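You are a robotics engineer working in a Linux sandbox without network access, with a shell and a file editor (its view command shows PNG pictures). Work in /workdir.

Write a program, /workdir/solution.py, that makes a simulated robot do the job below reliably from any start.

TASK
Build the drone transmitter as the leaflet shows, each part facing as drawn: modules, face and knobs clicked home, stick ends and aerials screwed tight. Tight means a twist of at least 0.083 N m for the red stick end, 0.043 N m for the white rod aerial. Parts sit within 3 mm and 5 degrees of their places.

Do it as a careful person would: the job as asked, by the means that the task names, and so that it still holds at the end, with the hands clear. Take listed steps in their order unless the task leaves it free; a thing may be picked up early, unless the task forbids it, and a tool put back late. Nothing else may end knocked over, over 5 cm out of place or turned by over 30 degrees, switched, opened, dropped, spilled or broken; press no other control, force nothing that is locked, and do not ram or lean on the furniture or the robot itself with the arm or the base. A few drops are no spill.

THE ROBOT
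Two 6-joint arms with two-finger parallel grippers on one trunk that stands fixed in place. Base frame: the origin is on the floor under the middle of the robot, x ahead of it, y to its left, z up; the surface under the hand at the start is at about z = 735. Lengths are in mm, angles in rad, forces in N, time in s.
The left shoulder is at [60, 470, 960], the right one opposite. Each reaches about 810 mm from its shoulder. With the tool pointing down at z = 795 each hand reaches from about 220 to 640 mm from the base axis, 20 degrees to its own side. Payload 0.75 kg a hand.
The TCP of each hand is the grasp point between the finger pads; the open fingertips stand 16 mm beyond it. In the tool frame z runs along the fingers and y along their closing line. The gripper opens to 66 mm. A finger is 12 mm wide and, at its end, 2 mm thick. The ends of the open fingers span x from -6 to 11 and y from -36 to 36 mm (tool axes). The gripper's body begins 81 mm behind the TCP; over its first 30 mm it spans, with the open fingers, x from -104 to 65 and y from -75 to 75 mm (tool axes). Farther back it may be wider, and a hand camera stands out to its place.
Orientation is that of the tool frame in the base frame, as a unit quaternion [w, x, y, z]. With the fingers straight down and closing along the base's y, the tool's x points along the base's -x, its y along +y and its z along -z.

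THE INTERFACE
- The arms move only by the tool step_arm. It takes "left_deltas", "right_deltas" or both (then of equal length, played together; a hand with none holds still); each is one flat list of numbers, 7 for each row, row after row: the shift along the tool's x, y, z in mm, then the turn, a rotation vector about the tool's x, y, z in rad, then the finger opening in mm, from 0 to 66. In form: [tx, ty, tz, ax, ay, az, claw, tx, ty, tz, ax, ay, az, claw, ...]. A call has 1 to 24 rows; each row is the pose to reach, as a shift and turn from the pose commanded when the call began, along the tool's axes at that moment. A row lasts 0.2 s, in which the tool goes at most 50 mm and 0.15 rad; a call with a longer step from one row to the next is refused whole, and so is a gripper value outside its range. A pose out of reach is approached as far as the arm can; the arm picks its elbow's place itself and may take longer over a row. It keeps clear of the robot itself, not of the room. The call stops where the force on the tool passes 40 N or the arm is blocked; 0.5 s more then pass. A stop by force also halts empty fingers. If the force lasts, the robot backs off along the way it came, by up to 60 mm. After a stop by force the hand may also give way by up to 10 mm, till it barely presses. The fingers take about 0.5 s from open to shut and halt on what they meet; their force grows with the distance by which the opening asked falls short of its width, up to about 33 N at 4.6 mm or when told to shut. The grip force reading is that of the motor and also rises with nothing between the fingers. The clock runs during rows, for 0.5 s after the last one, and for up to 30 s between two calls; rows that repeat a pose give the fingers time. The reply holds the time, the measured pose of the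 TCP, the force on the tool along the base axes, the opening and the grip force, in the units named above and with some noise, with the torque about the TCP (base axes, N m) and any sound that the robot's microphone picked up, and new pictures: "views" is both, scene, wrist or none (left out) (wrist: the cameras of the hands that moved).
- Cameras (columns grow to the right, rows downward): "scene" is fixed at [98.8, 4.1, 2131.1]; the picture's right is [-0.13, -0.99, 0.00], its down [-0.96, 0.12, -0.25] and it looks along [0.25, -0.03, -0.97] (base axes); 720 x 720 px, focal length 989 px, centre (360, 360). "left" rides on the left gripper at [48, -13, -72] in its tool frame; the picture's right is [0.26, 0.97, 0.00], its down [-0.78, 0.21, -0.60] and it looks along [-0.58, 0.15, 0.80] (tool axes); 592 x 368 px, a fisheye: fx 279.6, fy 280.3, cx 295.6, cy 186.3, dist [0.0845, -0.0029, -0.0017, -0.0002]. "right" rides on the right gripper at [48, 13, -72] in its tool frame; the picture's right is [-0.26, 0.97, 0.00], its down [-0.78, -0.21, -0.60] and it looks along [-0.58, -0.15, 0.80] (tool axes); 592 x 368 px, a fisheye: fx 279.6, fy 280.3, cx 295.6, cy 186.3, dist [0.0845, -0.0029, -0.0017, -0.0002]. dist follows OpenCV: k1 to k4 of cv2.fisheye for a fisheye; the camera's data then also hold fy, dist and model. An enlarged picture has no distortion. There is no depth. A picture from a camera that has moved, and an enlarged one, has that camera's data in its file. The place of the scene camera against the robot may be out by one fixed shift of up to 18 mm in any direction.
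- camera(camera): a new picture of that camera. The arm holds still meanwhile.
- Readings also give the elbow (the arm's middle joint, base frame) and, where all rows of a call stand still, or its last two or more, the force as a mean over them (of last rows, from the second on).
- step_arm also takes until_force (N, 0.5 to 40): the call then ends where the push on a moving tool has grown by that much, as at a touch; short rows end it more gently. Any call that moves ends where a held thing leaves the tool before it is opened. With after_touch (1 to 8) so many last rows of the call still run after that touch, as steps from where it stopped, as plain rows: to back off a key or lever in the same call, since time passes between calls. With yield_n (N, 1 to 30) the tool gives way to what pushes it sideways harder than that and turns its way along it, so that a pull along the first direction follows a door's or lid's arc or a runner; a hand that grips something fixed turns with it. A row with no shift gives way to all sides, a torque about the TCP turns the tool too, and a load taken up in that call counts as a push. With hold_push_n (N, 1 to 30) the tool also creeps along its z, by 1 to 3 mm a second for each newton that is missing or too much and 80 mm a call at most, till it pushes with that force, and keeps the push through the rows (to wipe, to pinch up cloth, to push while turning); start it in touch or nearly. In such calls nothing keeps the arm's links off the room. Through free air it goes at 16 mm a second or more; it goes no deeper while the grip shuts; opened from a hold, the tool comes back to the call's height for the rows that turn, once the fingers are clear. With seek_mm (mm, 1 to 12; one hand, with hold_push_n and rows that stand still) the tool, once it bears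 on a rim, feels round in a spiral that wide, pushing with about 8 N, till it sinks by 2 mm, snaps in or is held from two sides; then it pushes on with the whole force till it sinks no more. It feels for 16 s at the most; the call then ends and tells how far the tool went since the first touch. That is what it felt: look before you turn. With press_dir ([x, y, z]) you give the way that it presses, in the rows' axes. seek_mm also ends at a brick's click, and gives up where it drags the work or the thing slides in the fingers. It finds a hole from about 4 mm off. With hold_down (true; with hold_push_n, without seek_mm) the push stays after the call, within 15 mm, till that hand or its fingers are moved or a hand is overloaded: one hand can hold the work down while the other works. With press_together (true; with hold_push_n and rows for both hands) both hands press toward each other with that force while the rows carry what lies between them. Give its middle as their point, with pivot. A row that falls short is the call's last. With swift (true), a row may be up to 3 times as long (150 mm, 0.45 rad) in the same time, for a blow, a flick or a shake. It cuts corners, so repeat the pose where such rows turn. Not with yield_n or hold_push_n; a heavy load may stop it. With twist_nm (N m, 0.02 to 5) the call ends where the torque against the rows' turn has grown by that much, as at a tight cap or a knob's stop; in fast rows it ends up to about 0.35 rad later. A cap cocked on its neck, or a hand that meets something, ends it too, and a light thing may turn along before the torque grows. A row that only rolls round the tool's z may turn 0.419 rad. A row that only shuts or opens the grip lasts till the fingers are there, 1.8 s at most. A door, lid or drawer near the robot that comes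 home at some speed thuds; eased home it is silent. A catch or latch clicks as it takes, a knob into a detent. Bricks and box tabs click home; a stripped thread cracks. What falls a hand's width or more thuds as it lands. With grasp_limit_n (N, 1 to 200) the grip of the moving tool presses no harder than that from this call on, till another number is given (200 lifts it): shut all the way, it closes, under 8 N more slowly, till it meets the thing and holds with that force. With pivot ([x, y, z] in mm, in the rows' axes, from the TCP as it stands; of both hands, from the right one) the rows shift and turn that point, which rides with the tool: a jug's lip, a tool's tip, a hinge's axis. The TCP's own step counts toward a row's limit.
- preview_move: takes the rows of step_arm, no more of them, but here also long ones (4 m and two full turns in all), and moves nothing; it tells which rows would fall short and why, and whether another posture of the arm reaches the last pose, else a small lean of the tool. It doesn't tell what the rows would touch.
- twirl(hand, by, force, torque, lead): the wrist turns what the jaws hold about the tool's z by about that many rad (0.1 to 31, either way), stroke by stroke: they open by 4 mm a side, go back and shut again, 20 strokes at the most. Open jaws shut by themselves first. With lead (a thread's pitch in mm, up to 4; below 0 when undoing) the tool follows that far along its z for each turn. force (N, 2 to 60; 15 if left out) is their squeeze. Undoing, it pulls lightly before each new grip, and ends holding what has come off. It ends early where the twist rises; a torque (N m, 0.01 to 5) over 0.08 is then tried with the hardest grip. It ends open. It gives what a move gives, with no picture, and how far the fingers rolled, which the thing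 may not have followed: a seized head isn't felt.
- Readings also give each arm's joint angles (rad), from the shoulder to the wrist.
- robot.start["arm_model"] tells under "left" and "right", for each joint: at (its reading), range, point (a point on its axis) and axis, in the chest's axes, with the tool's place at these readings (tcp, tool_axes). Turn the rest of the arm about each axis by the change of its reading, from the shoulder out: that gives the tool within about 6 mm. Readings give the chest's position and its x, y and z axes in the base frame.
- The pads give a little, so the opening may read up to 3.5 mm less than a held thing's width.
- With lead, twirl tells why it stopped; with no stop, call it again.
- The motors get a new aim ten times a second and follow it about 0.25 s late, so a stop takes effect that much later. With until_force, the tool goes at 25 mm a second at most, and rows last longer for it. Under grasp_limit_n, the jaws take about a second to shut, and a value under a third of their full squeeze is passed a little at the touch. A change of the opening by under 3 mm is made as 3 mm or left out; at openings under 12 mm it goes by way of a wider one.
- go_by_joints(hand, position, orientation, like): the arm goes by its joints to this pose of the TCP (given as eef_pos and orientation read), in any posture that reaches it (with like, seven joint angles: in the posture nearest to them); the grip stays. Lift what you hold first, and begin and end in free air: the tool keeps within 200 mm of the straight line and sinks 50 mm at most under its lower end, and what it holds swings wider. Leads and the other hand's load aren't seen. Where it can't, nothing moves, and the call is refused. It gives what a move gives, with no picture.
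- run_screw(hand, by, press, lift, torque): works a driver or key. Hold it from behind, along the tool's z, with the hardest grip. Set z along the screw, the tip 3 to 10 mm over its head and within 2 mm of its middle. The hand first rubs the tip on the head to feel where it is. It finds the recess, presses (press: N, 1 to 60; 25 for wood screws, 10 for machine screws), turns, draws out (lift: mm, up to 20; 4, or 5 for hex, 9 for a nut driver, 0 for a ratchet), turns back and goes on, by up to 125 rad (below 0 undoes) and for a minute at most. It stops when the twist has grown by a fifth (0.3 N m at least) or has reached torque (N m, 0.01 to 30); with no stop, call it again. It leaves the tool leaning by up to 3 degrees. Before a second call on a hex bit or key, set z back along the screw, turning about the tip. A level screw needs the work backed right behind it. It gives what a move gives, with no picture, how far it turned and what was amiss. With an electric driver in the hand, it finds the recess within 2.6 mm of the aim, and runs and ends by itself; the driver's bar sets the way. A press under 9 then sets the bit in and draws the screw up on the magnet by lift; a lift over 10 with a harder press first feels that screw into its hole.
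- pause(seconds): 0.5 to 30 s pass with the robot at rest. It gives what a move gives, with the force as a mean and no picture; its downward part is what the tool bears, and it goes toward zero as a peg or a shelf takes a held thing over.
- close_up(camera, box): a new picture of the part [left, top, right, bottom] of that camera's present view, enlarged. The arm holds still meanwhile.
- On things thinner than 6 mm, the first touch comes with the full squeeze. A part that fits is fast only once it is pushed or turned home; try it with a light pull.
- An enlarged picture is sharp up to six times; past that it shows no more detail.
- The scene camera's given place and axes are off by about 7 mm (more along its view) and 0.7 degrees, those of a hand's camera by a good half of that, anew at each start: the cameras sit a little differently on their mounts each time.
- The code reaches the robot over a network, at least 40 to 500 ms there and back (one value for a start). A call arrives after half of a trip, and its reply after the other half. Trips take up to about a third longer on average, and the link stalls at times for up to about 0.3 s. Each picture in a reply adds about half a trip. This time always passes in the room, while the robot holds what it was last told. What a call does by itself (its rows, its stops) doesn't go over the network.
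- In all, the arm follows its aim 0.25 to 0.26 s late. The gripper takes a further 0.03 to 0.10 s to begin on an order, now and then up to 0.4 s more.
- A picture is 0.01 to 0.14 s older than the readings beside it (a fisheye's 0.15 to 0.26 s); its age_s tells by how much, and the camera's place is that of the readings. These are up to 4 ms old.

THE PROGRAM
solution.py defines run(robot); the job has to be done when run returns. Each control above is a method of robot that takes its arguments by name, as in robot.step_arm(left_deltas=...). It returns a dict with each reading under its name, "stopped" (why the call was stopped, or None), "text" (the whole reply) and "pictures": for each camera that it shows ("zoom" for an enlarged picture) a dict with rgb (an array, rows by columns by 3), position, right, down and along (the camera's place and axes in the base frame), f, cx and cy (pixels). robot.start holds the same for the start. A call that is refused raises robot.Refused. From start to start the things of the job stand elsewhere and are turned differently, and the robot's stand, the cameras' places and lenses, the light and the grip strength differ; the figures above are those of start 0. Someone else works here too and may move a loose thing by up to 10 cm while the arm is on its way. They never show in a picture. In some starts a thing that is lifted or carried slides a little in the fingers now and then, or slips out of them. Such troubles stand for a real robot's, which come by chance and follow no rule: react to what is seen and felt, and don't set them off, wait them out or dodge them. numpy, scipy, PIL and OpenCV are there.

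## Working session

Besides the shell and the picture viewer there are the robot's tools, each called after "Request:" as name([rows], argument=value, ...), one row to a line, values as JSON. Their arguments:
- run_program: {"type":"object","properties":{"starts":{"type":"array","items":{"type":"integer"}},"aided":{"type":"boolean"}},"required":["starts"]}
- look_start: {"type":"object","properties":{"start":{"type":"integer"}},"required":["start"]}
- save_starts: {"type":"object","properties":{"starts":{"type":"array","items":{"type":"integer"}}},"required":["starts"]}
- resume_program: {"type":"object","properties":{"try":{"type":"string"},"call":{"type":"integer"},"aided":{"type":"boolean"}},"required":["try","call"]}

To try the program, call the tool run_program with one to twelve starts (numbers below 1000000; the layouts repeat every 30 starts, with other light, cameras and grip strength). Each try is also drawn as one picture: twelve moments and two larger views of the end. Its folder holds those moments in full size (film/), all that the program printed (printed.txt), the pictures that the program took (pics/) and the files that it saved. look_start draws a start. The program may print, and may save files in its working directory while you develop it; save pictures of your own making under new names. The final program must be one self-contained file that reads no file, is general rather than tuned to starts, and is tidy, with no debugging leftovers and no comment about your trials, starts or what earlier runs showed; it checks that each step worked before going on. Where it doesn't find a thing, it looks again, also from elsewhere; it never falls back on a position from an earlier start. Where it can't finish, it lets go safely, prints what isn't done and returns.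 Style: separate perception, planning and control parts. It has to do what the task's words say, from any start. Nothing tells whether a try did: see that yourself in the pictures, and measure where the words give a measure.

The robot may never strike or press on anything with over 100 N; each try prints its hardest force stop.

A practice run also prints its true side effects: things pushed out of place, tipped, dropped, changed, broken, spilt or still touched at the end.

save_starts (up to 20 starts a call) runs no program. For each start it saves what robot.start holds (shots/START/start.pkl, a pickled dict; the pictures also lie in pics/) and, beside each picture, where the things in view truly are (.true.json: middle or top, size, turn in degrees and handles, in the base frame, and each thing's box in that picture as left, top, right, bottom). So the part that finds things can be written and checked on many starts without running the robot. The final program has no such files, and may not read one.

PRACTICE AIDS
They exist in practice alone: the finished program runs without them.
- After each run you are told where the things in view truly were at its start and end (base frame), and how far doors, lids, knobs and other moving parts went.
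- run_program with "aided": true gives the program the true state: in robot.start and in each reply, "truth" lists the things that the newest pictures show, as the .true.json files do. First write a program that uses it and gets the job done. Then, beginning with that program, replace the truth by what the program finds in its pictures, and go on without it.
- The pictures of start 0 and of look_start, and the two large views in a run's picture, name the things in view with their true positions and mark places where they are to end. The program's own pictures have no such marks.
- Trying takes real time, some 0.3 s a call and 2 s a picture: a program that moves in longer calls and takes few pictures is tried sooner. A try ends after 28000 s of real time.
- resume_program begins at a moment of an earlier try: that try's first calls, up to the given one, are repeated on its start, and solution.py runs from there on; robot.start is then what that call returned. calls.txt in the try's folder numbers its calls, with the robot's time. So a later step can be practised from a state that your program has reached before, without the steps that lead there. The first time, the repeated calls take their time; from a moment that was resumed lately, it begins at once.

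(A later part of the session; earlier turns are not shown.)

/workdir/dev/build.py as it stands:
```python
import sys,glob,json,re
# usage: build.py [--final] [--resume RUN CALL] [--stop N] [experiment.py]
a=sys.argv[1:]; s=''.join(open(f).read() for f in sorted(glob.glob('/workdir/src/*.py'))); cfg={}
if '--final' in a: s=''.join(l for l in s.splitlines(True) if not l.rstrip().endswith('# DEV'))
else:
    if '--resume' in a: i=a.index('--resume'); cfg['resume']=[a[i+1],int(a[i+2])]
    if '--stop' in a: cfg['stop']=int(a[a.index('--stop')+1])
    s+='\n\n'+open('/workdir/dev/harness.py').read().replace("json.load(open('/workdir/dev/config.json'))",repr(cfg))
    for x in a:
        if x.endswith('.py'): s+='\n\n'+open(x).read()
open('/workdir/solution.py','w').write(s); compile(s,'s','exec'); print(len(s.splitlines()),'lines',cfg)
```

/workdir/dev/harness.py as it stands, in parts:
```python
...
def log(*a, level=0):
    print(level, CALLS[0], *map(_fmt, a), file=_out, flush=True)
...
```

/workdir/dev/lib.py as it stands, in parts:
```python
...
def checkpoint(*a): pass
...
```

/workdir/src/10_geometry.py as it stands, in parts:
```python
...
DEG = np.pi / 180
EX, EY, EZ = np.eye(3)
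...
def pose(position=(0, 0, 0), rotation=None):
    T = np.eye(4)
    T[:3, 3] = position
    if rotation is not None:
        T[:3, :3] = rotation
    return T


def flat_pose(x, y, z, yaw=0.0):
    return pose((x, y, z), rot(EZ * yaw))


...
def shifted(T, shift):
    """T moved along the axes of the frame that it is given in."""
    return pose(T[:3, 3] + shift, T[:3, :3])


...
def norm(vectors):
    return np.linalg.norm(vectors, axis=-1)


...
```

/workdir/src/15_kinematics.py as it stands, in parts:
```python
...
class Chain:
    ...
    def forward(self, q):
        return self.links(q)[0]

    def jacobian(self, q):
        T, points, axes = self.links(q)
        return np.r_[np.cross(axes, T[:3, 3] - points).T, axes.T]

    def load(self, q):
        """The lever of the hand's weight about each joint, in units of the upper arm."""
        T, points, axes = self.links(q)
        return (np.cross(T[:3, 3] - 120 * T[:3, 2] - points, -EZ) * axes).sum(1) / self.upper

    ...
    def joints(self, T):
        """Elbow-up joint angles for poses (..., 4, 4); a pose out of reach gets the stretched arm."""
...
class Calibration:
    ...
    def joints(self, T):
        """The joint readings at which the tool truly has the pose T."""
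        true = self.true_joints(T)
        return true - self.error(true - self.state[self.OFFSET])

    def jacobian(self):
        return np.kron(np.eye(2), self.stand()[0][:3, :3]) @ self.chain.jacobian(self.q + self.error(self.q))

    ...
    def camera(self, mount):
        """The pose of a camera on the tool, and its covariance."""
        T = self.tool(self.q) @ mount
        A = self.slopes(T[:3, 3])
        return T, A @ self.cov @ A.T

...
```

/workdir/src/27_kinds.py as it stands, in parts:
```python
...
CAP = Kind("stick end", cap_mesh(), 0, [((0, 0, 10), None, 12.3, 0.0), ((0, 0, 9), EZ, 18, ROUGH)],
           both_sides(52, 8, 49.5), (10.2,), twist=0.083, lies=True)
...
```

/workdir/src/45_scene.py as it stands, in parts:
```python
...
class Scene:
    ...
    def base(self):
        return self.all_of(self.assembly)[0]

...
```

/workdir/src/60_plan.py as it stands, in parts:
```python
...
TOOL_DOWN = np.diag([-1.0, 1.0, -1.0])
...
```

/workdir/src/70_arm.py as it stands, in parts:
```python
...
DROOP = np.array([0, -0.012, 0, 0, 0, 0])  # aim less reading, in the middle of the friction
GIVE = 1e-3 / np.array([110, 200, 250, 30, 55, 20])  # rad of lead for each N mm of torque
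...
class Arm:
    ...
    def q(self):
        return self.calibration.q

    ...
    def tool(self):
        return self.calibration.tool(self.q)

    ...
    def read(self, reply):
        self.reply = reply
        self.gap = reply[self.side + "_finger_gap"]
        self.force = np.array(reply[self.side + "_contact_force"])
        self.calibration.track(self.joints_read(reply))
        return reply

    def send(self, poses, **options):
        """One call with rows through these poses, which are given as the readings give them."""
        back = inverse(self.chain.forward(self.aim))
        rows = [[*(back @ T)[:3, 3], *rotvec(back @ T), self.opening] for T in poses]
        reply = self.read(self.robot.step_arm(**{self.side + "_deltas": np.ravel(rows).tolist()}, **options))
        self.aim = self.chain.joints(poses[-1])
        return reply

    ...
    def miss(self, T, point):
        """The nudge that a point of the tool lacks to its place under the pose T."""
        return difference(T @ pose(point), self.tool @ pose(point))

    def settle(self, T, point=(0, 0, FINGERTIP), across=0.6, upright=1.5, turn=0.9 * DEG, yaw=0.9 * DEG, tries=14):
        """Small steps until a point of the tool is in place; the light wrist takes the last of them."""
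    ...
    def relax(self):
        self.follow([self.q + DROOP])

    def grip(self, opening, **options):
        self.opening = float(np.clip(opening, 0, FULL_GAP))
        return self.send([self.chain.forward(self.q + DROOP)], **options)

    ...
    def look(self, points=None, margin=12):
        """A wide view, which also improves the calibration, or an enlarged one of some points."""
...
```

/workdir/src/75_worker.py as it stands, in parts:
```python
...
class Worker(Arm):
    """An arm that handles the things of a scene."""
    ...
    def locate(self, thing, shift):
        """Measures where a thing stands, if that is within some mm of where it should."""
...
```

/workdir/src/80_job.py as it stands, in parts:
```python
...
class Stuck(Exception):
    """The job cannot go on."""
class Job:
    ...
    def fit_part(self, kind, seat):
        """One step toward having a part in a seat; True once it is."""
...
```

```bash
cd /workdir && python3 -c "
import json,glob
j=json.load(open(glob.glob('shots/1/pics/*scene.true.json')[0]))
print([k for k in j]); 
for t in j['things']:
    if 'end' in t['name'] or 'aerial' in t['name'] or 'base' in t['name']: print(t)
"; cat src/15_kinematics.py
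```

```text
['time_s', 'things']
{'name': 'grey transmitter base', 'centre': [513.0, -116.0, 749.0], 'size': [170.0, 161.0, 28.0], 'yaw': 38.0, 'tilt': 0, 'foot_top_z': [735.0, 763.0], 'box': [306, 328, 473, 467]}
{'name': 'red stick end', 'centre': [371.0, 40.0, 741.0], 'size': [13.0, 13.0, 18.0], 'yaw': -25.0, 'tilt': 90, 'foot_top_z': [735.0, 748.0], 'box': [212, 346, 228, 357]}
{'name': 'white rod aerial', 'centre': [379.0, -373.0, 793.0], 'size': [14.0, 14.0, 96.0], 'yaw': -121.0, 'tilt': 0, 'foot_top_z': [745.0, 841.0], 'box': [394, 564, 412, 628]}
{'name': 'red stick end', 'centre': [304.0, -171.0, 741.0], 'size': [13.0, 13.0, 18.0], 'yaw': 172.0, 'tilt': 90, 'foot_top_z': [735.0, 748.0], 'box': [228, 491, 249, 508]}


# =============================================================================
# Kinematics
# =============================================================================

MOVING_JOINTS = [0, 1, 3, 4, 5, 6]


def about(axis, angles):
    """Rotations about one axis (1 for y, 2 for z) by an array of angles."""
    angles = np.asarray(angles, float)
    R = np.zeros(angles.shape + (3, 3))
    i, j = (axis + 1) % 3, (axis + 2) % 3
    R[..., axis, axis] = 1
    R[..., i, i] = R[..., j, j] = np.cos(angles)
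    R[..., j, i], R[..., i, j] = np.sin(angles), -np.sin(angles)
    return R


class Chain:
    """Waist, shoulder, elbow and a wrist of three joints, with the measures of the arm's model."""

    def __init__(self, model, chest):
        points = np.array(model["point"]) + chest
        self.shoulder = points[1]
        upper = points[3] - points[1]
        self.upper, self.fore = norm(upper), norm(points[5] - points[3])
        self.hand = norm(np.array(model["tcp"]) + chest - points[5])
        mirror = np.sign(model["axis"][0][2])
        self.signs = np.array([mirror, 1, 1, mirror, 1, mirror])
        self.crook = np.arctan2(upper @ heading(mirror * model["at"][0]), upper[2]) - model["at"][1]
        self.low, self.high = np.array(model["range"])[MOVING_JOINTS].T

    def links(self, q):
        """The tool's pose, and a point on each joint's axis with its direction."""
        waist = about(2, q[0])
        forearm = waist @ about(1, q[1] + q[2])
        rolled = forearm @ about(2, q[3])
        tool = rolled @ about(1, q[4]) @ about(2, q[5])
        elbow = self.shoulder + self.upper * (waist @ about(1, q[1] + self.crook))[:, 2]
        wrist = elbow + self.fore * forearm[:, 2]
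        points = np.array([self.shoulder, self.shoulder, elbow, wrist, wrist, wrist])
        axes = np.array([EZ, waist[:, 1], waist[:, 1], forearm[:, 2], rolled[:, 1], tool[:, 2]])
        return pose(wrist + self.hand * tool[:, 2], tool), points, axes

    def forward(self, q):
        return self.links(q)[0]

    def jacobian(self, q):
        T, points, axes = self.links(q)
        return np.r_[np.cross(axes, T[:3, 3] - points).T, axes.T]

    def load(self, q):
        """The lever of the hand's weight about each joint, in units of the upper arm."""
        T, points, axes = self.links(q)
        return (np.cross(T[:3, 3] - 120 * T[:3, 2] - points, -EZ) * axes).sum(1) / self.upper

    def refine(self, q, T):
        """The joint angles that best suit both their coarse readings and the tool's pose as read."""
        J = self.jacobian(q)
        weighted = J.T / np.repeat([0.08, 0.0015], 3) ** 2
        return q + np.linalg.solve(weighted @ J + np.eye(6) / 0.0008 ** 2, weighted @ difference(T, self.forward(q)))

    def joints(self, T):
        """Elbow-up joint angles for poses (..., 4, 4); a pose out of reach gets the stretched arm."""
        reach = T[..., :3, 3] - self.hand * T[..., :3, 2] - self.shoulder
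        waist = np.arctan2(reach[..., 1], reach[..., 0])
        span = norm(reach)
        bend = np.arccos(np.clip((span ** 2 - self.upper ** 2 - self.fore ** 2) / (2 * self.upper * self.fore), -1, 1))
        lift = np.arctan2(self.fore * np.sin(bend), self.upper + self.fore * np.cos(bend))
        shoulder = np.arccos(reach[..., 2] / span) - lift - self.crook
        elbow = bend + self.crook
        M = np.swapaxes(about(2, waist) @ about(1, shoulder + elbow), -1, -2) @ T[..., :3, :3]
        return np.stack([waist, shoulder, elbow, np.arctan2(M[..., 1, 2], M[..., 0, 2]),
                         np.arccos(np.clip(M[..., 2, 2], -1, 1)), np.arctan2(M[..., 2, 1], -M[..., 2, 0])], -1)


def carried(step_at, to):
    """The matrix that takes a nudge about one point to the same motion as a nudge about another."""
    M = np.eye(6)
    M[:3, 3:] = np.cross(np.eye(3), to - step_at).T
    return M


class Calibration:
    """Where the tool truly is for the joints as read: a Kalman filter fed by pictures of the mat.

    Its state holds the stand's place on the mat, the joints' offsets, their sag under load, their play,
    a shift of the tool, and a part of the joints' error that fades as the arm moves on.
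    """

    STAND, OFFSET, SAG, PLAY, TOOL, DRIFT = (slice(6 * k, 6 * k + 6) for k in range(6))
    SPREAD = np.r_[[20, 20, 4, 0.004, 0.004, 0.03], [0.015, 0.01, 0.02, 0.05, 0.03, 0.05],
                   [0, 0.012, 0.008, 0.004, 0.004, 0], [0.001] * 6, [0.7] * 3, [0.003] * 3, [0.003] * 6]

    def __init__(self, chain, q):
        self.chain, self.q = chain, q
        self.state, self.cov = np.zeros(36), np.diag(self.SPREAD ** 2)
        self.state[self.PLAY] = -0.001
        self.slack = np.zeros(6)  # which side of its play each joint lies on

    def track(self, q):
        travel = q - self.q
        keep = np.ones(36)
        keep[self.DRIFT] = np.exp(-np.abs(travel) / 0.15 - 0.002)
        self.state *= keep
        self.cov = self.cov * np.outer(keep, keep) + np.diag((1 - keep ** 2) * self.SPREAD ** 2)
        self.slack = np.clip(self.slack + travel / 0.002, -1, 1)
        self.q = q

    def stand(self):
        middle = pose(self.chain.shoulder * (1, 0, 1) + (350, 0, -200))
        return nudged(middle, self.state[self.STAND]) @ inverse(middle), middle[:3, 3]

    def share_stand(self, other):
        """Takes over what the other arm has learnt about the stand."""
        self.state[self.STAND] = other.state[self.STAND]
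        self.cov[self.STAND, self.STAND] = other.cov[self.STAND, self.STAND] + np.diag(self.SPREAD[self.STAND] / 10) ** 2

    def error(self, q):
        x = self.state
        return x[self.OFFSET] + x[self.SAG] * self.chain.load(q) + x[self.PLAY] * self.slack + x[self.DRIFT]

    def tool(self, q):
        return self.true_tool(q + self.error(q))

    def true_joints(self, T):
        """The true joint angles for true poses (..., 4, 4) of the tool."""
        return self.chain.joints(inverse(self.stand()[0]) @ T @ inverse(nudged(np.eye(4), self.state[self.TOOL])))

    def true_tool(self, true_joints):
        return self.stand()[0] @ self.chain.forward(true_joints) @ nudged(np.eye(4), self.state[self.TOOL])

    def joints(self, T):
        """The joint readings at which the tool truly has the pose T."""
        true = self.true_joints(T)
        return true - self.error(true - self.state[self.OFFSET])

    def jacobian(self):
        return np.kron(np.eye(2), self.stand()[0][:3, :3]) @ self.chain.jacobian(self.q + self.error(self.q))

    def slopes(self, point):
        """How the tool is nudged about a point by each number of the state."""
        middle, T, J = self.stand()[1], self.tool(self.q), self.jacobian()
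        at_tool = np.c_[carried(middle, T[:3, 3]), J, J * self.chain.load(self.q), J * self.slack,
                        np.kron(np.eye(2), T[:3, :3]), J]
        return carried(T[:3, 3], point) @ at_tool

    def camera(self, mount):
        """The pose of a camera on the tool, and its covariance."""
        T = self.tool(self.q) @ mount
        A = self.slopes(T[:3, 3])
        return T, A @ self.cov @ A.T

    def learn(self, mount, measured, information):
        """Takes in a measured pose of the camera; information may be blind in some directions."""
        before = self.state.copy()
        for _ in range(3):
            T = self.tool(self.q) @ mount
            A = self.slopes(T[:3, 3])
            gain = self.cov @ A.T @ np.linalg.solve(np.eye(6) + information @ A @ self.cov @ A.T, information)
            self.state = before + gain @ (difference(measured, T) + A @ (self.state - before))
        cov = self.cov - gain @ A @ self.cov
        self.cov = (cov + cov.T) / 2
```

```bash
cd /workdir && cat > dev/exp_s1.py <<'EOF'
def truth(job, name, near):
    r = job.fitter.robot.camera(camera='right')
    t = r['truth']; t = t['things'] if isinstance(t, dict) else t
    c = [x for x in t if name in x['name']]
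    if not c: return None
    x = min(c, key=lambda x: norm(np.array(x['centre']) - near))
    b = [y for y in t if 'base' in y['name']]
    return {k: v for k, v in x.items() if k not in ('box', 'name', 'size')}, b and (b[0]['centre'], b[0]['yaw'])
def experiment(job):
    w = job.fitter
    def screw():
        w.relax(); checkpoint(job)
        log('truth', truth(job, 'end', w.tool[:3, 3]))
        for k in range(14):
            q0 = w.q
            reply = w.read(w.robot.twirl(hand='right', by=2.0, force=15, torque=0.11, lead=1.0))
            if k == 0: log(reply['text'])
            log('twirl', reply['time_s'], w.tool[:3, 3], w.q[5], w.gap, np.array(reply['right_torque'])*100, w.force)
            log('truth', truth(job, 'end', w.tool[:3, 3]))
        raise Stuck('x')
    w.screw = screw
    Worker.__getstate__ = lambda self: {k: v for k, v in self.__dict__.items() if k != 'screw'}
    job.fit_part(CAP, CAP.seats[0])
EOF
python3 dev/build.py --resume 016_start1 1040 dev/exp_s1.py
```

```text
2331 lines {'resume': ['016_start1', 1040]}
```

Request:
resume_program(try="016_start1", call=1040, aided=true)

```text
start 1: the program ran to its end; ended at 1570 s after 58 calls; force stops 0; side effects: none; picture: runs/017_start1/film.png
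truly, at the start (base frame, mm): grey transmitter base middle [513.0, -116.0, 749.0], turned 38.0 degrees; green transmitter board middle [543.0, 370.0, 743.0], turned -74.0 degrees; teal transmitter battery middle [365.0, 193.0, 747.0], turned -105.0 degrees; control stick unit middle [510.0, 98.0, 762.0], turned -161.0 degrees; orange toggle switch unit middle [323.0, 54.0, 761.0], turned -162.0 degrees; silver vibration motor middle [423.0, 354.0, 748.0], turned -155.0 degrees; control stick unit middle [614.0, 57.0, 762.0], turned -167.0 degrees; orange toggle switch unit middle [328.0, -86.0, 761.0], turned 97.0 degrees; silver vibration motor middle [450.0, 46.0, 748.0], turned 32.0 degrees; blue display module middle [642.0, 240.0, 744.0], turned 129.0 degrees; silver radio module middle [345.0, 4.0, 744.0], turned -174.0 degrees; cream transmitter face middle [532.0, -380.0, 751.0], turned 103.0 degrees; red stick end middle [371.0, 40.0, 741.0], turned -25.0 degrees; yellow-topped knob middle [394.0, -301.0, 742.0], turned -176.0 degrees; white rod aerial middle [379.0, -373.0, 793.0], turned -121.0 degrees; red stick end middle [304.0, -171.0, 741.0], turned 172.0 degrees
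truly, at the end (base frame, mm): grey transmitter base middle [417.0, -219.0, 749.0], turned 39.0 degrees; teal transmitter battery middle [454.0, -264.0, 753.0], turned 39.0 degrees; control stick unit middle [379.0, -254.0, 768.0], turned -141.0 degrees; orange toggle switch unit middle [435.0, -153.0, 767.0], turned -141.0 degrees; silver vibration motor middle [495.0, -225.0, 754.0], turned -160.0 degrees; control stick unit middle [460.0, -188.0, 768.0], turned 39.0 degrees; orange toggle switch unit middle [349.0, -223.0, 767.0], turned 39.0 degrees; silver vibration motor middle [408.0, -296.0, 754.0], turned -79.0 degrees; blue display module middle [427.0, -231.0, 760.0], turned 39.0 degrees; silver radio module middle [403.0, -202.0, 761.0], turned -141.0 degrees; cream transmitter face middle [424.0, -227.0, 772.0], turned 39.0 degrees; red stick end middle [371.0, 40.0, 741.0], turned -25.0 degrees; yellow-topped knob middle [370.0, -204.0, 782.0], turned -117.0 degrees; white rod aerial middle [379.0, -373.0, 793.0], turned -121.0 degrees; red stick end middle [379.0, -254.0, 795.0], turned 106.0 degrees; yellow-topped knob middle [412.0, -170.0, 782.0], turned 154.0 degrees
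Stuck('x')
```

```bash
cd /workdir && awk '$1<=0 || $1!~/^[0-9]$/' runs/017_start1/log.txt | cut -c1-260 | head -80
```

```text
0 1040 take right stick end [361.7 -59.3 743.1] lean 0 cost 0.0
0 1054 insert stick end [-52.0 8.0 49.5] cost 0.0
0 1069 CHECKPOINT t 1265 cpu 1
0 1070 REPLY camera None ['taken']
0 1070 truth {'centre': [380.0, -253.0, 797.0], 'yaw': 106.0, 'tilt': 0, 'foot_top_z': [788.0, 806.0]} [418.0, -219.0, 749.0] 39.00
0 1071 REPLY twirl None ['fingers rolled: 2.007', 'strokes: 2']
0 1071 time_s: 1273.8
left_eef_pos: [355.1, 472.4, 1015.1]
left_orientation: [-0.006, 0.012, 1.0, 0.011]
left_contact_force: [0.7, 0.0, 1.1]
left_mean force: [0.06, 0.23, -0.04]
left_torque: [-0.01, -0.02, 0.01]
left_finger_gap: 11.7
left_grasp_force: 0.0
left_joint angles: [0.007, -0.19, 0.0, 1.932, -0.021, 1.414, -0.016]
left_elbow: [62.2, 470.0, 1266.2]
right_eef_pos: [379.4, -250.0, 807.2]
right_orientation: [-0.011, 0.612, 0.791, 0.026]
right_contact_force: [2.4, 1.5, -0.3]
right_mean force: [1.93, 0.82, 0.96]
right_torque: [-0.16, 0.18, 0.05]
right_finger_gap: 19.5
right_grasp_force: 0.2
right_joint angles: [0.585, 0.377, 0.0, 1.972, 0.054, 0.752, 1.861]
right_elbow: [197.9, -379.1, 1216.9]
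chest position: [0.1, 0.0, 959.9]
chest axes: [[1.0, 0.0, 0.0], [0.0, 1.0, 0.0], [0.0, 0.0, 1.0]]
fingers rolled: 2.007
strokes: 2
0 1071 twirl 1273.80 [385.8 -251.7 806.3] 1.86 19.50 [-16.0 18.0 5.0] [2.4 1.5 -0.3]
0 1072 REPLY camera None ['taken']
0 1072 truth {'centre': [380.0, -252.0, 797.0], 'yaw': -8.0, 'tilt': 0, 'foot_top_z': [788.0, 806.0]} [418.0, -218.0, 749.0] 39.00
0 1073 REPLY twirl None ['fingers rolled: 2.007', 'strokes: 3']
0 1073 twirl 1302.00 [385.3 -251.9 806.2] 1.73 39.30 [4.0 -8.0 0.0] [-0.6 -1.0 1.2]
0 1074 REPLY camera None ['taken']
0 1074 truth {'centre': [380.0, -253.0, 797.0], 'yaw': -117.0, 'tilt': 0, 'foot_top_z': [788.0, 806.0]} [418.0, -218.0, 749.0] 39.00
0 1075 REPLY twirl None ['fingers rolled: 2.007', 'strokes: 3']
0 1075 twirl 1331.80 [384.7 -252.8 805.1] 1.60 41.00 [-6.0 5.0 6.0] [1.2 1.2 -0.2]
0 1076 REPLY camera None ['taken']
0 1076 truth {'centre': [380.0, -253.0, 797.0], 'yaw': 130.0, 'tilt': 0, 'foot_top_z': [788.0, 806.0]} [418.0, -218.0, 749.0] 39.00
0 1077 REPLY twirl None ['fingers rolled: 2.007', 'strokes: 2']
0 1077 twirl 1347.10 [384.2 -253.4 804.4] 2.55 20.10 [-5.0 8.0 -1.0] [2.0 1.6 0.2]
0 1078 REPLY camera None ['taken']
0 1078 truth {'centre': [379.0, -253.0, 797.0], 'yaw': 26.0, 'tilt': 0, 'foot_top_z': [788.0, 806.0]} [418.0, -218.0, 749.0] 39.00
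0 1079 REPLY twirl None ['fingers rolled: 2.007', 'strokes: 2']
0 1079 twirl 1367.30 [384.3 -253.7 803.9] 2.42 20.50 [-4.0 6.0 1.0] [1.9 1.6 -0.3]
0 1080 REPLY camera None ['taken']
0 1080 truth {'centre': [379.0, -253.0, 796.0], 'yaw': -86.0, 'tilt': 0, 'foot_top_z': [787.0, 805.0]} [418.0, -218.0, 749.0] 39.00
0 1081 REPLY twirl None ['fingers rolled: 2.007', 'strokes: 2']
0 1081 twirl 1400.10 [383.9 -253.8 803.7] 2.33 59.30 [-15.0 14.0 6.0] [1.1 1.2 0.8]
0 1082 REPLY camera None ['taken']
0 1082 truth {'centre': [379.0, -253.0, 796.0], 'yaw': 162.0, 'tilt': 0, 'foot_top_z': [787.0, 805.0]} [418.0, -219.0, 749.0] 39.00
0 1083 REPLY twirl None ['fingers rolled: 2.007', 'strokes: 2']
0 1083 twirl 1421.80 [383.9 -254.4 803.5] 2.21 21.00 [-3.0 8.0 2.0] [1.2 1.4 0.3]
0 1084 REPLY camera None ['taken']
0 1084 truth {'centre': [379.0, -253.0, 796.0], 'yaw': 51.0, 'tilt': 0, 'foot_top_z': [787.0, 805.0]} [418.0, -219.0, 749.0] 39.00
0 1085 REPLY twirl None ['fingers rolled: 2.007', 'strokes: 2']
0 1085 twirl 1442.50 [383.9 -255.2 803.4] 2.10 20.60 [0.0 -3.0 -1.0] [1.2 0.8 0.1]
0 1086 REPLY camera None ['taken']
0 1086 truth {'centre': [379.0, -254.0, 796.0], 'yaw': -62.0, 'tilt': 0, 'foot_top_z': [787.0, 805.0]} [418.0, -219.0, 749.0] 39.00
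0 1087 REPLY twirl None ['fingers rolled: 2.007', 'strokes: 3']
0 1087 twirl 1463.00 [384.0 -255.0 803.9] 1.97 20.10 [-5.0 5.0 0.0] [-2.0 -0.6 0.1]
0 1088 REPLY camera None ['taken']
0 1088 truth {'centre': [379.0, -254.0, 795.0], 'yaw': -166.0, 'tilt': 0, 'foot_top_z': [786.0, 804.0]} [417.0, -219.0, 749.0] 39.00
0 1089 REPLY twirl None ['fingers rolled: 2.007', 'strokes: 3']
0 1089 twirl 1484.30 [384.3 -254.5 805.0] 1.84 20.70 [-7.0 14.0 0.0] [-0.1 -0.9 1.3]
0 1090 REPLY camera None ['taken']
0 1090 truth {'centre': [379.0, -254.0, 795.0], 'yaw': 80.0, 'tilt': 0, 'foot_top_z': [786.0, 804.0]} [417.0, -219.0, 749.0] 39.00
0 1091 REPLY twirl None ['fingers rolled: 2.007', 'strokes: 3']
0 1091 twirl 1505.60 [384.2 -254.3 805.1] 1.72 20.40 [-5.0 5.0 0.0] [1.4 1.4 0.1]
0 1092 REPLY camera None ['taken']
0 1092 truth {'centre': [379.0, -254.0, 795.0], 'yaw': -32.0, 'tilt': 0, 'foot_top_z': [786.0, 804.0]} [417.0, -219.0, 749.0] 39.00
0 1093 REPLY twirl None ['fingers rolled: 2.007', 'strokes: 3']
0 1093 twirl 1526.70 [384.1 -254.7 805.2] 1.59 21.30 [-3.0 5.0 -1.0] [1.7 0.8 1.0]
0 1094 REPLY camera None ['taken']
0 1094 truth {'centre': [379.0, -254.0, 795.0], 'yaw': -144.0, 'tilt': 0, 'foot_top_z': [786.0, 804.0]} [417.0, -219.0, 749.0] 39.00
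0 1095 REPLY twirl None ['fingers rolled: 2.007', 'strokes: 2']
0 1095 twirl 1541.20 [384.0 -254.7 804.7] 2.53 21.20 [-5.0 12.0 4.0] [2.8 1.8 0.6]
0 1096 REPLY camera None ['taken']
0 1096 truth {'centre': [379.0, -254.0, 795.0], 'yaw': 120.0, 'tilt': 0, 'foot_top_z': [786.0, 804.0]} [417.0, -219.0, 749.0] 39.00
```

```bash
cd /workdir && cat > dev/exp_s2.py <<'EOF'
def truth(job, name, near):
    r = job.fitter.robot._r.camera(camera='right'); CALLS[0] += 1
    t = r['truth']; t = t['things'] if isinstance(t, dict) else t
    c = [x for x in t if name in x['name']]
    if not c: return None
    x = min(c, key=lambda x: norm(np.array(x['centre']) - near))
    b = [y for y in t if 'base' in y['name']]
    return x['centre'], x['yaw'], x['tilt'], x['foot_top_z'], b and (b[0]['centre'], b[0]['yaw'])
def experiment(job):
    w = job.fitter
    for torque in (0.11,)*8 + (0.15, 0.2, 0.3, 0.5, 1.0):
        reply = w.read(w.robot.twirl(hand='right', by=31, force=15, torque=torque, lead=0.7))
        log('twirl', torque, reply['time_s'], w.tool[:3, 3], w.q[5], w.gap, truth(job, 'end', w.tool[:3, 3]))
EOF
python3 dev/build.py --resume 017_start1 1069 dev/exp_s2.py
```

```text
2321 lines {'resume': ['017_start1', 1069]}
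```

Request:
resume_program(try="017_start1", call=1069, aided=true)

```text
start 1: the program ran to its end; ended at 1711 s after 26 calls; force stops 0; side effects: remote kit end1 is still touched; picture: runs/018_start1/film.png
truly, at the start (base frame, mm): grey transmitter base middle [513.0, -116.0, 749.0], turned 38.0 degrees; green transmitter board middle [543.0, 370.0, 743.0], turned -74.0 degrees; teal transmitter battery middle [365.0, 193.0, 747.0], turned -105.0 degrees; control stick unit middle [510.0, 98.0, 762.0], turned -161.0 degrees; orange toggle switch unit middle [323.0, 54.0, 761.0], turned -162.0 degrees; silver vibration motor middle [423.0, 354.0, 748.0], turned -155.0 degrees; control stick unit middle [614.0, 57.0, 762.0], turned -167.0 degrees; orange toggle switch unit middle [328.0, -86.0, 761.0], turned 97.0 degrees; silver vibration motor middle [450.0, 46.0, 748.0], turned 32.0 degrees; blue display module middle [642.0, 240.0, 744.0], turned 129.0 degrees; silver radio module middle [345.0, 4.0, 744.0], turned -174.0 degrees; cream transmitter face middle [532.0, -380.0, 751.0], turned 103.0 degrees; red stick end middle [371.0, 40.0, 741.0], turned -25.0 degrees; yellow-topped knob middle [394.0, -301.0, 742.0], turned -176.0 degrees; white rod aerial middle [379.0, -373.0, 793.0], turned -121.0 degrees; red stick end middle [304.0, -171.0, 741.0], turned 172.0 degrees
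truly, at the end (base frame, mm): grey transmitter base middle [427.0, -208.0, 749.0], turned 30.0 degrees; control stick unit middle [384.0, -236.0, 768.0], turned -150.0 degrees; control stick unit middle [473.0, -184.0, 768.0], turned 30.0 degrees; orange toggle switch unit middle [358.0, -201.0, 767.0], turned 31.0 degrees; blue display module middle [434.0, -221.0, 760.0], turned 30.0 degrees; cream transmitter face middle [432.0, -217.0, 772.0], turned 30.0 degrees; red stick end middle [371.0, 40.0, 741.0], turned -25.0 degrees; yellow-topped knob middle [383.0, -186.0, 782.0], turned -126.0 degrees; white rod aerial middle [379.0, -373.0, 793.0], turned -121.0 degrees; red stick end middle [384.0, -236.0, 795.0], turned 98.0 degrees; white rod aerial middle [356.0, -412.0, 793.0], turned -121.0 degrees; peg block middle [368.0, -392.0, 743.0], turned -121.0 degrees
```

```bash
cd /workdir && cut -c1-200 runs/018_start1/log.txt
```

```text
0 1070 REPLY twirl None ['fingers rolled: 12.217', 'strokes: 6']
0 1071 twirl 0.11 1331.80 [384.1 -251.6 804.9] 2.67 59.50 [379.0, -252.0, 796.0] 88.00 0 [787.0, 805.0] [419.0, -218.0, 749.0] 38.00
0 1072 REPLY twirl None ['fingers rolled: 12.566', 'strokes: 5']
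0 1073 twirl 0.11 1394.90 [385.6 -249.4 806.3] 2.73 40.00 [378.0, -252.0, 795.0] 110.00 0 [786.0, 804.0] [418.0, -218.0, 749.0] 38.00
0 1074 REPLY twirl the twist at the wrist rose to the torque asked for ['fingers rolled: 0.524', 'strokes: 2']
0 1075 twirl 0.11 1424.00 [384.8 -250.3 807.4] -0.85 40.70 [379.0, -252.0, 795.0] 107.00 0 [786.0, 804.0] [418.0, -218.0, 749.0] 38.00
0 1076 REPLY twirl the twist at the wrist rose to the torque asked for ['fingers rolled: 0.227', 'strokes: 2']
0 1077 twirl 0.11 1436.60 [385.0 -250.0 807.7] -0.64 20.20 [378.0, -252.0, 795.0] 106.00 0 [786.0, 804.0] [418.0, -218.0, 749.0] 38.00
0 1078 REPLY twirl the twist at the wrist rose to the torque asked for ['fingers rolled: 1.047', 'strokes: 2']
0 1079 twirl 0.11 1452.00 [383.7 -252.2 805.9] -0.62 21.10 [378.0, -252.0, 795.0] 105.00 0 [786.0, 804.0] [418.0, -218.0, 749.0] 38.00
0 1080 REPLY twirl the twist at the wrist rose to the torque asked for ['fingers rolled: 0.855', 'strokes: 2']
0 1081 twirl 0.11 1466.80 [383.9 -252.4 806.1] -0.81 20.70 [378.0, -252.0, 795.0] 105.00 0 [786.0, 804.0] [418.0, -218.0, 749.0] 38.00
0 1082 REPLY twirl the twist at the wrist rose to the torque asked for ['fingers rolled: 0.227', 'strokes: 2']
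0 1083 twirl 0.11 1478.50 [384.0 -252.2 806.3] -0.60 20.20 [378.0, -252.0, 795.0] 106.00 0 [786.0, 804.0] [418.0, -218.0, 749.0] 38.00
0 1084 REPLY twirl the twist at the wrist rose to the torque asked for ['fingers rolled: 0.855', 'strokes: 2']
0 1085 twirl 0.11 1493.60 [383.9 -252.3 806.3] -0.79 20.70 [378.0, -252.0, 795.0] 104.00 0 [786.0, 804.0] [418.0, -218.0, 749.0] 38.00
0 1086 REPLY twirl the twist at the wrist rose to the torque asked for ['fingers rolled: 4.485', 'strokes: 4']
0 1087 twirl 0.15 1520.90 [384.2 -250.6 807.7] 0.19 19.90 [378.0, -251.0, 795.0] 105.00 0 [786.0, 804.0] [418.0, -218.0, 749.0] 37.00
0 1088 REPLY twirl the twist at the wrist rose to the torque asked for ['fingers rolled: 5.411', 'strokes: 4']
0 1089 twirl 0.20 1551.10 [383.8 -250.3 807.6] 2.44 21.40 [378.0, -251.0, 795.0] 103.00 0 [786.0, 804.0] [418.0, -218.0, 749.0] 37.00
0 1090 REPLY twirl it turns too hard, or the strokes slip, at about 0.28 N m ['fingers rolled: 3.421', 'strokes: 4']
0 1091 twirl 0.30 1593.20 [383.5 -251.0 808.0] 0.24 39.90 [376.0, -252.0, 795.0] 104.00 0 [786.0, 804.0] [416.0, -219.0, 749.0] 37.00
0 1092 REPLY twirl None ['fingers rolled: 8.308', 'strokes: 8']
0 1093 twirl 0.50 1662.50 [385.6 -245.7 812.6] 2.59 41.10 [379.0, -246.0, 795.0] 101.00 0 [786.0, 804.0] [420.0, -215.0, 749.0] 35.00
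0 1094 REPLY twirl the grip shut on nothing ['fingers rolled: 3.944', 'strokes: 3']
0 1095 twirl 1.00 1710.80 [387.5 -244.3 815.1] -0.66 0.00 [384.0, -236.0, 795.0] 98.00 1 [786.0, 804.0] [427.0, -208.0, 749.0] 30.00
0 1095 END t 1711 cpu 1
```

```bash
cd /workdir
cat > dev/exp_s3.py <<'EOF'
def truth(job, name, near):
    r = job.fitter.robot._r.camera(camera='right'); CALLS[0] += 1
    t = r['truth']; t = t['things'] if isinstance(t, dict) else t
    c = [x for x in t if name in x['name']]
    if not c: return None
    x = min(c, key=lambda x: norm(np.array(x['centre']) - near))
    b = [y for y in t if 'base' in y['name']]
    return x['centre'], x['yaw'], x['tilt'], b and (b[0]['centre'], b[0]['yaw'])
def roll(self, spin, push=0.0, step=0.4, **options):
    start = self.q + DROOP - push * GIVE * self.calibration.jacobian()[2]
    count = int(abs(spin - start[5]) / step) + 1
    aims = [np.r_[start[:5], angle] for angle in np.linspace(start[5], spin, count + 1)]
    stopped = self.send([self.chain.forward(aim) for aim in aims], **options)["stopped"]
    if stopped: self.aim = None
    return stopped
def strokes(job, name, twist, squeeze, n):
    w = job.fitter
    hold = w.tool; total = 0
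    for k in range(n):
        q0 = w.q[5]
        stop = roll(w, 2.7, 5.0, twist_nm=twist)
        if stop: log(w.reply['text'][-200:].replace('\n', '|'))
        total += w.q[5] - q0
        if w.aim is None: w.aim = w.q + DROOP
        log('stroke %.2f total %.2f' % (w.q[5] - q0, total), w.tool[:3, 3] - hold[:3, 3], 'gap', w.gap, 'tq', np.array(w.reply['right_torque']) * 100, 'F', w.force, truth(job, name, w.tool[:3, 3]))
        w.relax(); w.grip(w.held_gap + 9)
        roll(w, -2.7)
        goal = shifted(hold, -EZ * 0.7 * min(total, 25) / 2 / np.pi) @ flat_pose(0, 0, 0, w.q[5] - w.calibration.joints(hold)[5])
        log('  back', w.miss(goal, (0, 0, 12)))
        w.settle(goal, (0, 0, 12), across=0.8, upright=1.2, turn=1.5 * DEG, yaw=0.3)
        w.grip(0, grasp_limit_n=squeeze)
        log('  gripped', w.miss(goal, (0, 0, 12)), w.gap)
def experiment(job):
    strokes(job, 'end', 0.14, 25, 8)
EOF
python3 dev/build.py --resume 017_start1 1069 dev/exp_s3.py
```

```text
2342 lines {'resume': ['017_start1', 1069]}
```

Request:
resume_program(try="017_start1", call=1069, aided=true)

```text
start 1: the program ran to its end; ended at 1385 s after 69 calls; force stops 0; side effects: none; picture: runs/019_start1/film.png
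truly, at the start (base frame, mm): grey transmitter base middle [513.0, -116.0, 749.0], turned 38.0 degrees; green transmitter board middle [543.0, 370.0, 743.0], turned -74.0 degrees; teal transmitter battery middle [365.0, 193.0, 747.0], turned -105.0 degrees; control stick unit middle [510.0, 98.0, 762.0], turned -161.0 degrees; orange toggle switch unit middle [323.0, 54.0, 761.0], turned -162.0 degrees; silver vibration motor middle [423.0, 354.0, 748.0], turned -155.0 degrees; control stick unit middle [614.0, 57.0, 762.0], turned -167.0 degrees; orange toggle switch unit middle [328.0, -86.0, 761.0], turned 97.0 degrees; silver vibration motor middle [450.0, 46.0, 748.0], turned 32.0 degrees; blue display module middle [642.0, 240.0, 744.0], turned 129.0 degrees; silver radio module middle [345.0, 4.0, 744.0], turned -174.0 degrees; cream transmitter face middle [532.0, -380.0, 751.0], turned 103.0 degrees; red stick end middle [371.0, 40.0, 741.0], turned -25.0 degrees; yellow-topped knob middle [394.0, -301.0, 742.0], turned -176.0 degrees; white rod aerial middle [379.0, -373.0, 793.0], turned -121.0 degrees; red stick end middle [304.0, -171.0, 741.0], turned 172.0 degrees
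truly, at the end (base frame, mm): grey transmitter base middle [408.0, -207.0, 749.0], turned 25.0 degrees; control stick unit middle [361.0, -231.0, 768.0], turned -155.0 degrees; orange toggle switch unit middle [441.0, -146.0, 767.0], turned -155.0 degrees; control stick unit middle [456.0, -187.0, 768.0], turned 25.0 degrees; orange toggle switch unit middle [339.0, -194.0, 767.0], turned 25.0 degrees; blue display module middle [414.0, -221.0, 760.0], turned 25.0 degrees; cream transmitter face middle [412.0, -217.0, 772.0], turned 25.0 degrees; red stick end middle [371.0, 40.0, 741.0], turned -25.0 degrees; yellow-topped knob middle [366.0, -181.0, 782.0], turned -131.0 degrees; white rod aerial middle [379.0, -373.0, 793.0], turned -121.0 degrees; red stick end middle [361.0, -231.0, 795.0], turned 107.0 degrees; yellow-topped knob middle [415.0, -158.0, 782.0], turned 140.0 degrees; white rod aerial middle [356.0, -412.0, 793.0], turned -121.0 degrees; peg block middle [368.0, -392.0, 743.0], turned -121.0 degrees
```

```bash
cd /workdir && awk '$1<=0 || $1!~/^[0-9]$/' runs/019_start1/log.txt | cut -c1-220
```

```text
0 1071 stroke 2.80 total 2.80 [-0.4 0.1 -0.1] gap 11.20 tq [-4.0 -4.0 5.0] F [-1.9 -1.5 5.3] [380.0, -252.0, 797.0] -54.00 1 [418.0, -218.0, 749.0] 39.00
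0 1074   back [0.6 -2.5 -0.6 | -0.5 0.1 0.7]
0 1077   gripped [-0.1 -0.6 -0.8 | 0.4 0.5 -0.5] 11.60
0 1079 stroke 5.37 total 8.17 [-1.1 0.5 -0.0] gap 11.40 tq [12.0 -19.0 -1.0] F [-1.8 -1.7 1.0] [379.0, -253.0, 797.0] -6.00 1 [418.0, -218.0, 749.0] 39.00
0 1082   back [1.3 -2.0 -1.1 | -0.2 0.0 0.5]
0 1087   gripped [-0.5 -0.3 -1.1 | 0.3 0.5 -0.7] 11.60
0 1089 stroke 5.40 total 13.57 [-1.3 -0.3 0.1] gap 11.40 tq [-17.0 20.0 0.0] F [2.4 1.1 -0.4] [378.0, -254.0, 796.0] 41.00 0 [417.0, -220.0, 749.0] 39.00
0 1092   back [2.3 1.4 -2.4 | 0.8 -0.2 -0.2]
0 1096   gripped [0.4 1.2 0.5 | 0.6 0.2 0.0] 11.40
0 1098 stroke 5.37 total 18.94 [-1.9 -1.9 -2.6] gap 11.30 tq [5.0 10.0 0.0] F [-1.5 0.0 0.2] [377.0, -257.0, 796.0] 90.00 1 [416.0, -221.0, 749.0] 39.00
0 1101   back [1.4 2.8 -0.1 | 1.2 0.0 -0.7]
0 1104   gripped [-0.8 0.1 -0.8 | 0.5 0.4 0.1] 10.80
0 1106 stroke 5.35 total 24.30 [-0.2 -0.9 -2.1] gap 10.70 tq [-9.0 11.0 6.0] F [-1.9 -0.6 -0.3] [378.0, -258.0, 795.0] 143.00 1 [417.0, -222.0, 749.0] 39.00
0 1109   back [0.0 0.4 -1.2 | 0.4 0.0 0.1]
0 1110   gripped [-1.2 1.2 -1.2 | 0.4 0.2 0.1] 10.40
0 1111 REPLY step_arm stopped in row 8 (right hand): the held thing left the tool; the commanded pose is now the measured one []
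0 1111 ition: [-0.0, 0.0, 959.9]|chest axes: [[1.0, 0.0, 0.0002], [0.0, 1.0, 0.0], [-0.0002, 0.0, 1.0]]|stopped in row 8 (right hand): the held thing left the tool; the commanded pose is now the measured one
0 1112 stroke 2.59 total 26.89 [-1.1 -1.9 -1.9] gap 0.00 tq [13.0 -22.0 5.0] F [-3.0 -1.3 3.3] [387.0, -242.0, 795.0] 117.00 1 [427.0, -211.0, 749.0] 35.00
0 1115   back [-0.9 3.2 -1.0 | 0.8 0.1 -0.0]
0 1121   gripped [1.1 -0.5 -0.7 | -0.2 -0.3 0.8] 0.00
0 1123 stroke 5.38 total 32.27 [-5.2 -2.1 -5.8] gap 0.00 tq [-15.0 14.0 6.0] F [0.0 0.8 2.3] [369.0, -234.0, 795.0] 110.00 0 [413.0, -208.0, 749.0] 29.00
0 1126   back [5.9 5.2 2.6 | 1.1 -1.7 0.9]
0 1131   gripped [0.0 0.2 -0.9 | -0.3 -0.2 0.4] 0.00
0 1133 stroke 5.39 total 37.66 [-1.6 -0.6 -2.8] gap 0.00 tq [-3.0 5.0 -4.0] F [1.1 0.7 0.7] [361.0, -231.0, 795.0] 107.00 0 [408.0, -207.0, 749.0] 25.00
0 1136   back [2.3 0.0 -0.5 | -0.0 -0.3 0.7]
0 1138   gripped [-0.3 -0.1 -0.7 | -0.0 0.5 0.1] 0.00
0 1138 END t 1384 cpu 1
```

```bash
cd /workdir && cat > dev/exp_s4.py <<'EOF'
def truth(job, name, near):
    r = job.fitter.robot._r.camera(camera='right'); CALLS[0] += 1
    t = r['truth']; t = t['things'] if isinstance(t, dict) else t
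    c = [x for x in t if name in x['name']]
    if not c: return None
    x = min(c, key=lambda x: norm(np.array(x['centre']) - near))
    b = [y for y in t if 'base' in y['name']]
    return x['centre'], x['yaw'], x['tilt'], b and (b[0]['centre'], b[0]['yaw'])
def roll(self, spin, push=0.0, step=0.4, **options):
    start = self.q + DROOP - push * GIVE * self.calibration.jacobian()[2]
    count = int(abs(spin - start[5]) / step) + 1
    aims = [np.r_[start[:5], angle] for angle in np.linspace(start[5], spin, count + 1)]
    stopped = self.send([self.chain.forward(aim) for aim in aims], **options)["stopped"]
    if stopped: self.aim = self.q + DROOP
    return stopped
def strokes(job, name, seat, plan, depth):
    w = job.fitter; scene = job.scene; thing = w.load
    total = 0; first = True
    for twist, squeeze, span, step in plan:
        if not first:
            w.relax(); w.load = None; w.grip(w.held_gap + 9)
            roll(w, -span)
            w.look(); w.locate(scene.base, 2.0)
            thing.T = shifted(scene.base.T @ seat, EZ * 0.7 * max(25 - total, 0) / 2 / np.pi)
            goal = thing.T @ pose(EZ * (depth + 16), TOOL_DOWN)
            goal = goal @ flat_pose(0, 0, 0, w.q[5] - w.calibration.joints(goal)[5])
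            back = w.miss(goal, (0, 0, 12))
            w.settle(goal, (0, 0, 12), across=0.7, upright=1.2, turn=1.2 * DEG, yaw=0.3)
            w.grip(0, grasp_limit_n=squeeze)
            log('  back', back, 'gripped', w.miss(goal, (0, 0, 12))[:3], w.gap)
        q0 = w.q[5]; first = False; p0 = w.tool[:3, 3]
        stop = roll(w, span, 5.0, step, twist_nm=twist)
        total += w.q[5] - q0
        log('tw %.2f sq %d stroke %.2f total %.2f' % (twist, squeeze, w.q[5] - q0, total), w.tool[:3, 3] - p0, 'gap', w.gap, 'tq', w.reply['right_torque'][2], 'F', w.force[2], truth(job, name, w.tool[:3, 3]))
def experiment(job):
    strokes(job, 'end', CAP.seats[0], [(0.14, 25, 2.7, 0.4)] * 7 + [(0.14, 200, 1.0, 0.1), (0.2, 200, 1.0, 0.1), (0.3, 200, 1.0, 0.1), (0.14, 10, 1.0, 0.1)], 3.0)
EOF
python3 dev/build.py --resume 017_start1 1069 dev/exp_s4.py
```

```text
2344 lines {'resume': ['017_start1', 1069]}
```

Request:
resume_program(try="017_start1", call=1069, aided=true)

```text
start 1: the program ran to its end; ended at 1345 s after 53 calls; force stops 0; side effects: remote kit end1 is still touched; picture: runs/020_start1/film.png
truly, at the start (base frame, mm): grey transmitter base middle [513.0, -116.0, 749.0], turned 38.0 degrees; green transmitter board middle [543.0, 370.0, 743.0], turned -74.0 degrees; teal transmitter battery middle [365.0, 193.0, 747.0], turned -105.0 degrees; control stick unit middle [510.0, 98.0, 762.0], turned -161.0 degrees; orange toggle switch unit middle [323.0, 54.0, 761.0], turned -162.0 degrees; silver vibration motor middle [423.0, 354.0, 748.0], turned -155.0 degrees; control stick unit middle [614.0, 57.0, 762.0], turned -167.0 degrees; orange toggle switch unit middle [328.0, -86.0, 761.0], turned 97.0 degrees; silver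 vibration motor middle [450.0, 46.0, 748.0], turned 32.0 degrees; blue display module middle [642.0, 240.0, 744.0], turned 129.0 degrees; silver radio module middle [345.0, 4.0, 744.0], turned -174.0 degrees; cream transmitter face middle [532.0, -380.0, 751.0], turned 103.0 degrees; red stick end middle [371.0, 40.0, 741.0], turned -25.0 degrees; yellow-topped knob middle [394.0, -301.0, 742.0], turned -176.0 degrees; white rod aerial middle [379.0, -373.0, 793.0], turned -121.0 degrees; red stick end middle [304.0, -171.0, 741.0], turned 172.0 degrees
truly, at the end (base frame, mm): grey transmitter base middle [429.0, -198.0, 749.0], turned 31.0 degrees; control stick unit middle [385.0, -226.0, 768.0], turned -149.0 degrees; orange toggle switch unit middle [456.0, -134.0, 767.0], turned -149.0 degrees; control stick unit middle [475.0, -173.0, 768.0], turned 31.0 degrees; orange toggle switch unit middle [360.0, -192.0, 767.0], turned 31.0 degrees; blue display module middle [436.0, -210.0, 760.0], turned 31.0 degrees; cream transmitter face middle [434.0, -207.0, 772.0], turned 31.0 degrees; red stick end middle [371.0, 40.0, 741.0], turned -25.0 degrees; yellow-topped knob middle [384.0, -176.0, 782.0], turned -125.0 degrees; white rod aerial middle [379.0, -373.0, 793.0], turned -121.0 degrees; red stick end middle [385.0, -225.0, 795.0], turned 98.0 degrees; yellow-topped knob middle [431.0, -148.0, 782.0], turned 146.0 degrees; white rod aerial middle [356.0, -412.0, 793.0], turned -121.0 degrees; peg block middle [368.0, -392.0, 743.0], turned -121.0 degrees
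Setback('the base is not where it was')
```

```bash
cd /workdir && awk '$1<=0 || $1!~/^[0-9]$/' runs/020_start1/log.txt | cut -c1-220
```

```text
0 1071 tw 0.14 sq 25 stroke 2.80 total 2.80 [-0.6 0.1 -0.0] gap 11.20 tq 0.03 F 4.60 [380.0, -252.0, 797.0] -54.00 1 [418.0, -218.0, 749.0] 39.00
0 1080   back [-0.4 -2.0 -0.3 | -0.6 0.3 0.9] gripped [-0.5 -0.6 -0.7] 11.60
0 1082 tw 0.14 sq 25 stroke 5.39 total 8.19 [-0.3 -0.6 -0.4] gap 11.60 tq -0.05 F 0.90 [379.0, -252.0, 797.0] -6.00 0 [418.0, -218.0, 749.0] 39.00
0 1088   back [-0.1 -0.7 -0.9 | -0.3 0.2 0.7] gripped [-0.1 -0.6 -1.2] 11.80
0 1090 tw 0.14 sq 25 stroke 5.39 total 13.58 [-0.6 -0.7 -0.6] gap 11.60 tq 0.03 F 0.50 [378.0, -252.0, 796.0] 42.00 0 [418.0, -218.0, 749.0] 39.00
0 1097   back [1.9 -1.2 -1.6 | -0.6 -0.5 1.5] gripped [0.0 0.2 -0.4] 11.90
0 1099 tw 0.14 sq 25 stroke 5.40 total 18.98 [-0.1 -0.0 -0.3] gap 11.90 tq 0.01 F 1.40 [379.0, -253.0, 796.0] 92.00 1 [418.0, -218.0, 749.0] 39.00
0 1106   back [0.5 -0.8 -0.9 | -0.7 -0.4 1.7] gripped [-0.3 0.1 -1.1] 12.10
0 1108 tw 0.14 sq 25 stroke 5.39 total 24.36 [0.1 -0.1 -0.4] gap 12.10 tq 0.08 F 0.60 [379.0, -253.0, 795.0] 143.00 1 [418.0, -218.0, 749.0] 39.00
0 1115   back [-0.2 -1.1 -1.8 | -0.9 -0.3 1.9] gripped [0.4 -0.2 0.2] 12.00
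0 1116 REPLY step_arm stopped in row 13 (right hand): the held thing left the tool; the commanded pose is now the measured one []
0 1117 tw 0.14 sq 25 stroke 4.39 total 28.75 [-2.8 3.2 -0.8] gap 0.00 tq 0.04 F 0.00 [386.0, -260.0, 795.0] 109.00 1 [423.0, -222.0, 749.0] 42.00
0 1122 EXC Traceback (most recent call last):
  File "solution.py", line 2301, in run
    (experiment if 'experiment' in globals() else main)(job)
    ~~~~~~~~~~~~~~~~~~~~~~~~~~~~~~~~~~~~~~~~~~~~~~~~~~~^^^^^
  File "solution.py", line 2344, in experiment
    strokes(job, 'end', CAP.seats[0], [(0.14, 25, 2.7, 0.4)] * 7 + [(0.14, 200, 1.0, 0.1), (0.2, 200, 1.0, 0.1), (0.3, 200, 1.0, 0.1), (0.14, 10, 1.0, 0.1)], 3.0)
    ~~~~~~~^^^^^^^^^^^^^^^^^^^^^^^^^^^^^^^^^^^^^^^^^^^^^^^^^^^^^^^^^^^^^^^^^^^^^^^^^^^^^^^^^^^^^^^^^^^^^^^^^^^^^^^^^^^^^^^^^^^^^^^^^^^^^^^^^^^^^^^^^^^^^^^^^^^^^^^
  File "solution.py", line 2331, in strokes
    w.look(); w.locate(scene.base, 2.0)
              ~~~~~~~~^^^^^^^^^^^^^^^^^
  File "solution.py", line 1932, in locate
    raise Setback(f"the {thing.kind.name} is not where it was")
<run_path>.Setback: the base is not where it was

0 1122 END t 1344 cpu 1
```

```bash
cd /workdir && cat > dev/exp_s5.py <<'EOF'
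def run(robot):
    def tr():
        r = robot.camera(camera='right'); t = r['truth']; t = t['things'] if isinstance(t, dict) else t
        x = min([x for x in t if 'end' in x['name']], key=lambda x: -x['centre'][2]); b = [y for y in t if 'base' in y['name']][0]
        return x['centre'], x['yaw'], b['centre'][:2], b['yaw']
    def roll(by, step, **o):
        n = int(abs(by) / step + .99)
        r = robot.step_arm(right_deltas=[v for k in range(1, n + 1) for v in (0, 0, 0, 0, 0, by * k / n, 0)], **o)
        return r
    def rep(tag, r, t=True): log(tag, 'q %.3f tq %.2f gap %.1f' % (r['right_joint angles'][6], r['right_torque'][2], r['right_finger_gap']), (r['stopped'] or '')[:60], tr() if t else '')
    rep('start', robot.start)
    for k in range(2): rep('free', roll(0.25, 0.05, twist_nm=0.03))
    for k in range(9): rep('step', roll(0.06, 0.03), k % 3 == 2)
    for tw, step in ((0.03, 0.1), (0.05, 0.1), (0.08, 0.1), (0.11, 0.05), (0.05, 0.4)):
        rep('back', roll(-0.7, 0.1))
        rep('tw %.2f %.2f' % (tw, step), roll(1.0, step, twist_nm=tw))
EOF
python3 dev/build.py dev/exp_s5.py
```

```text
2324 lines {}
```

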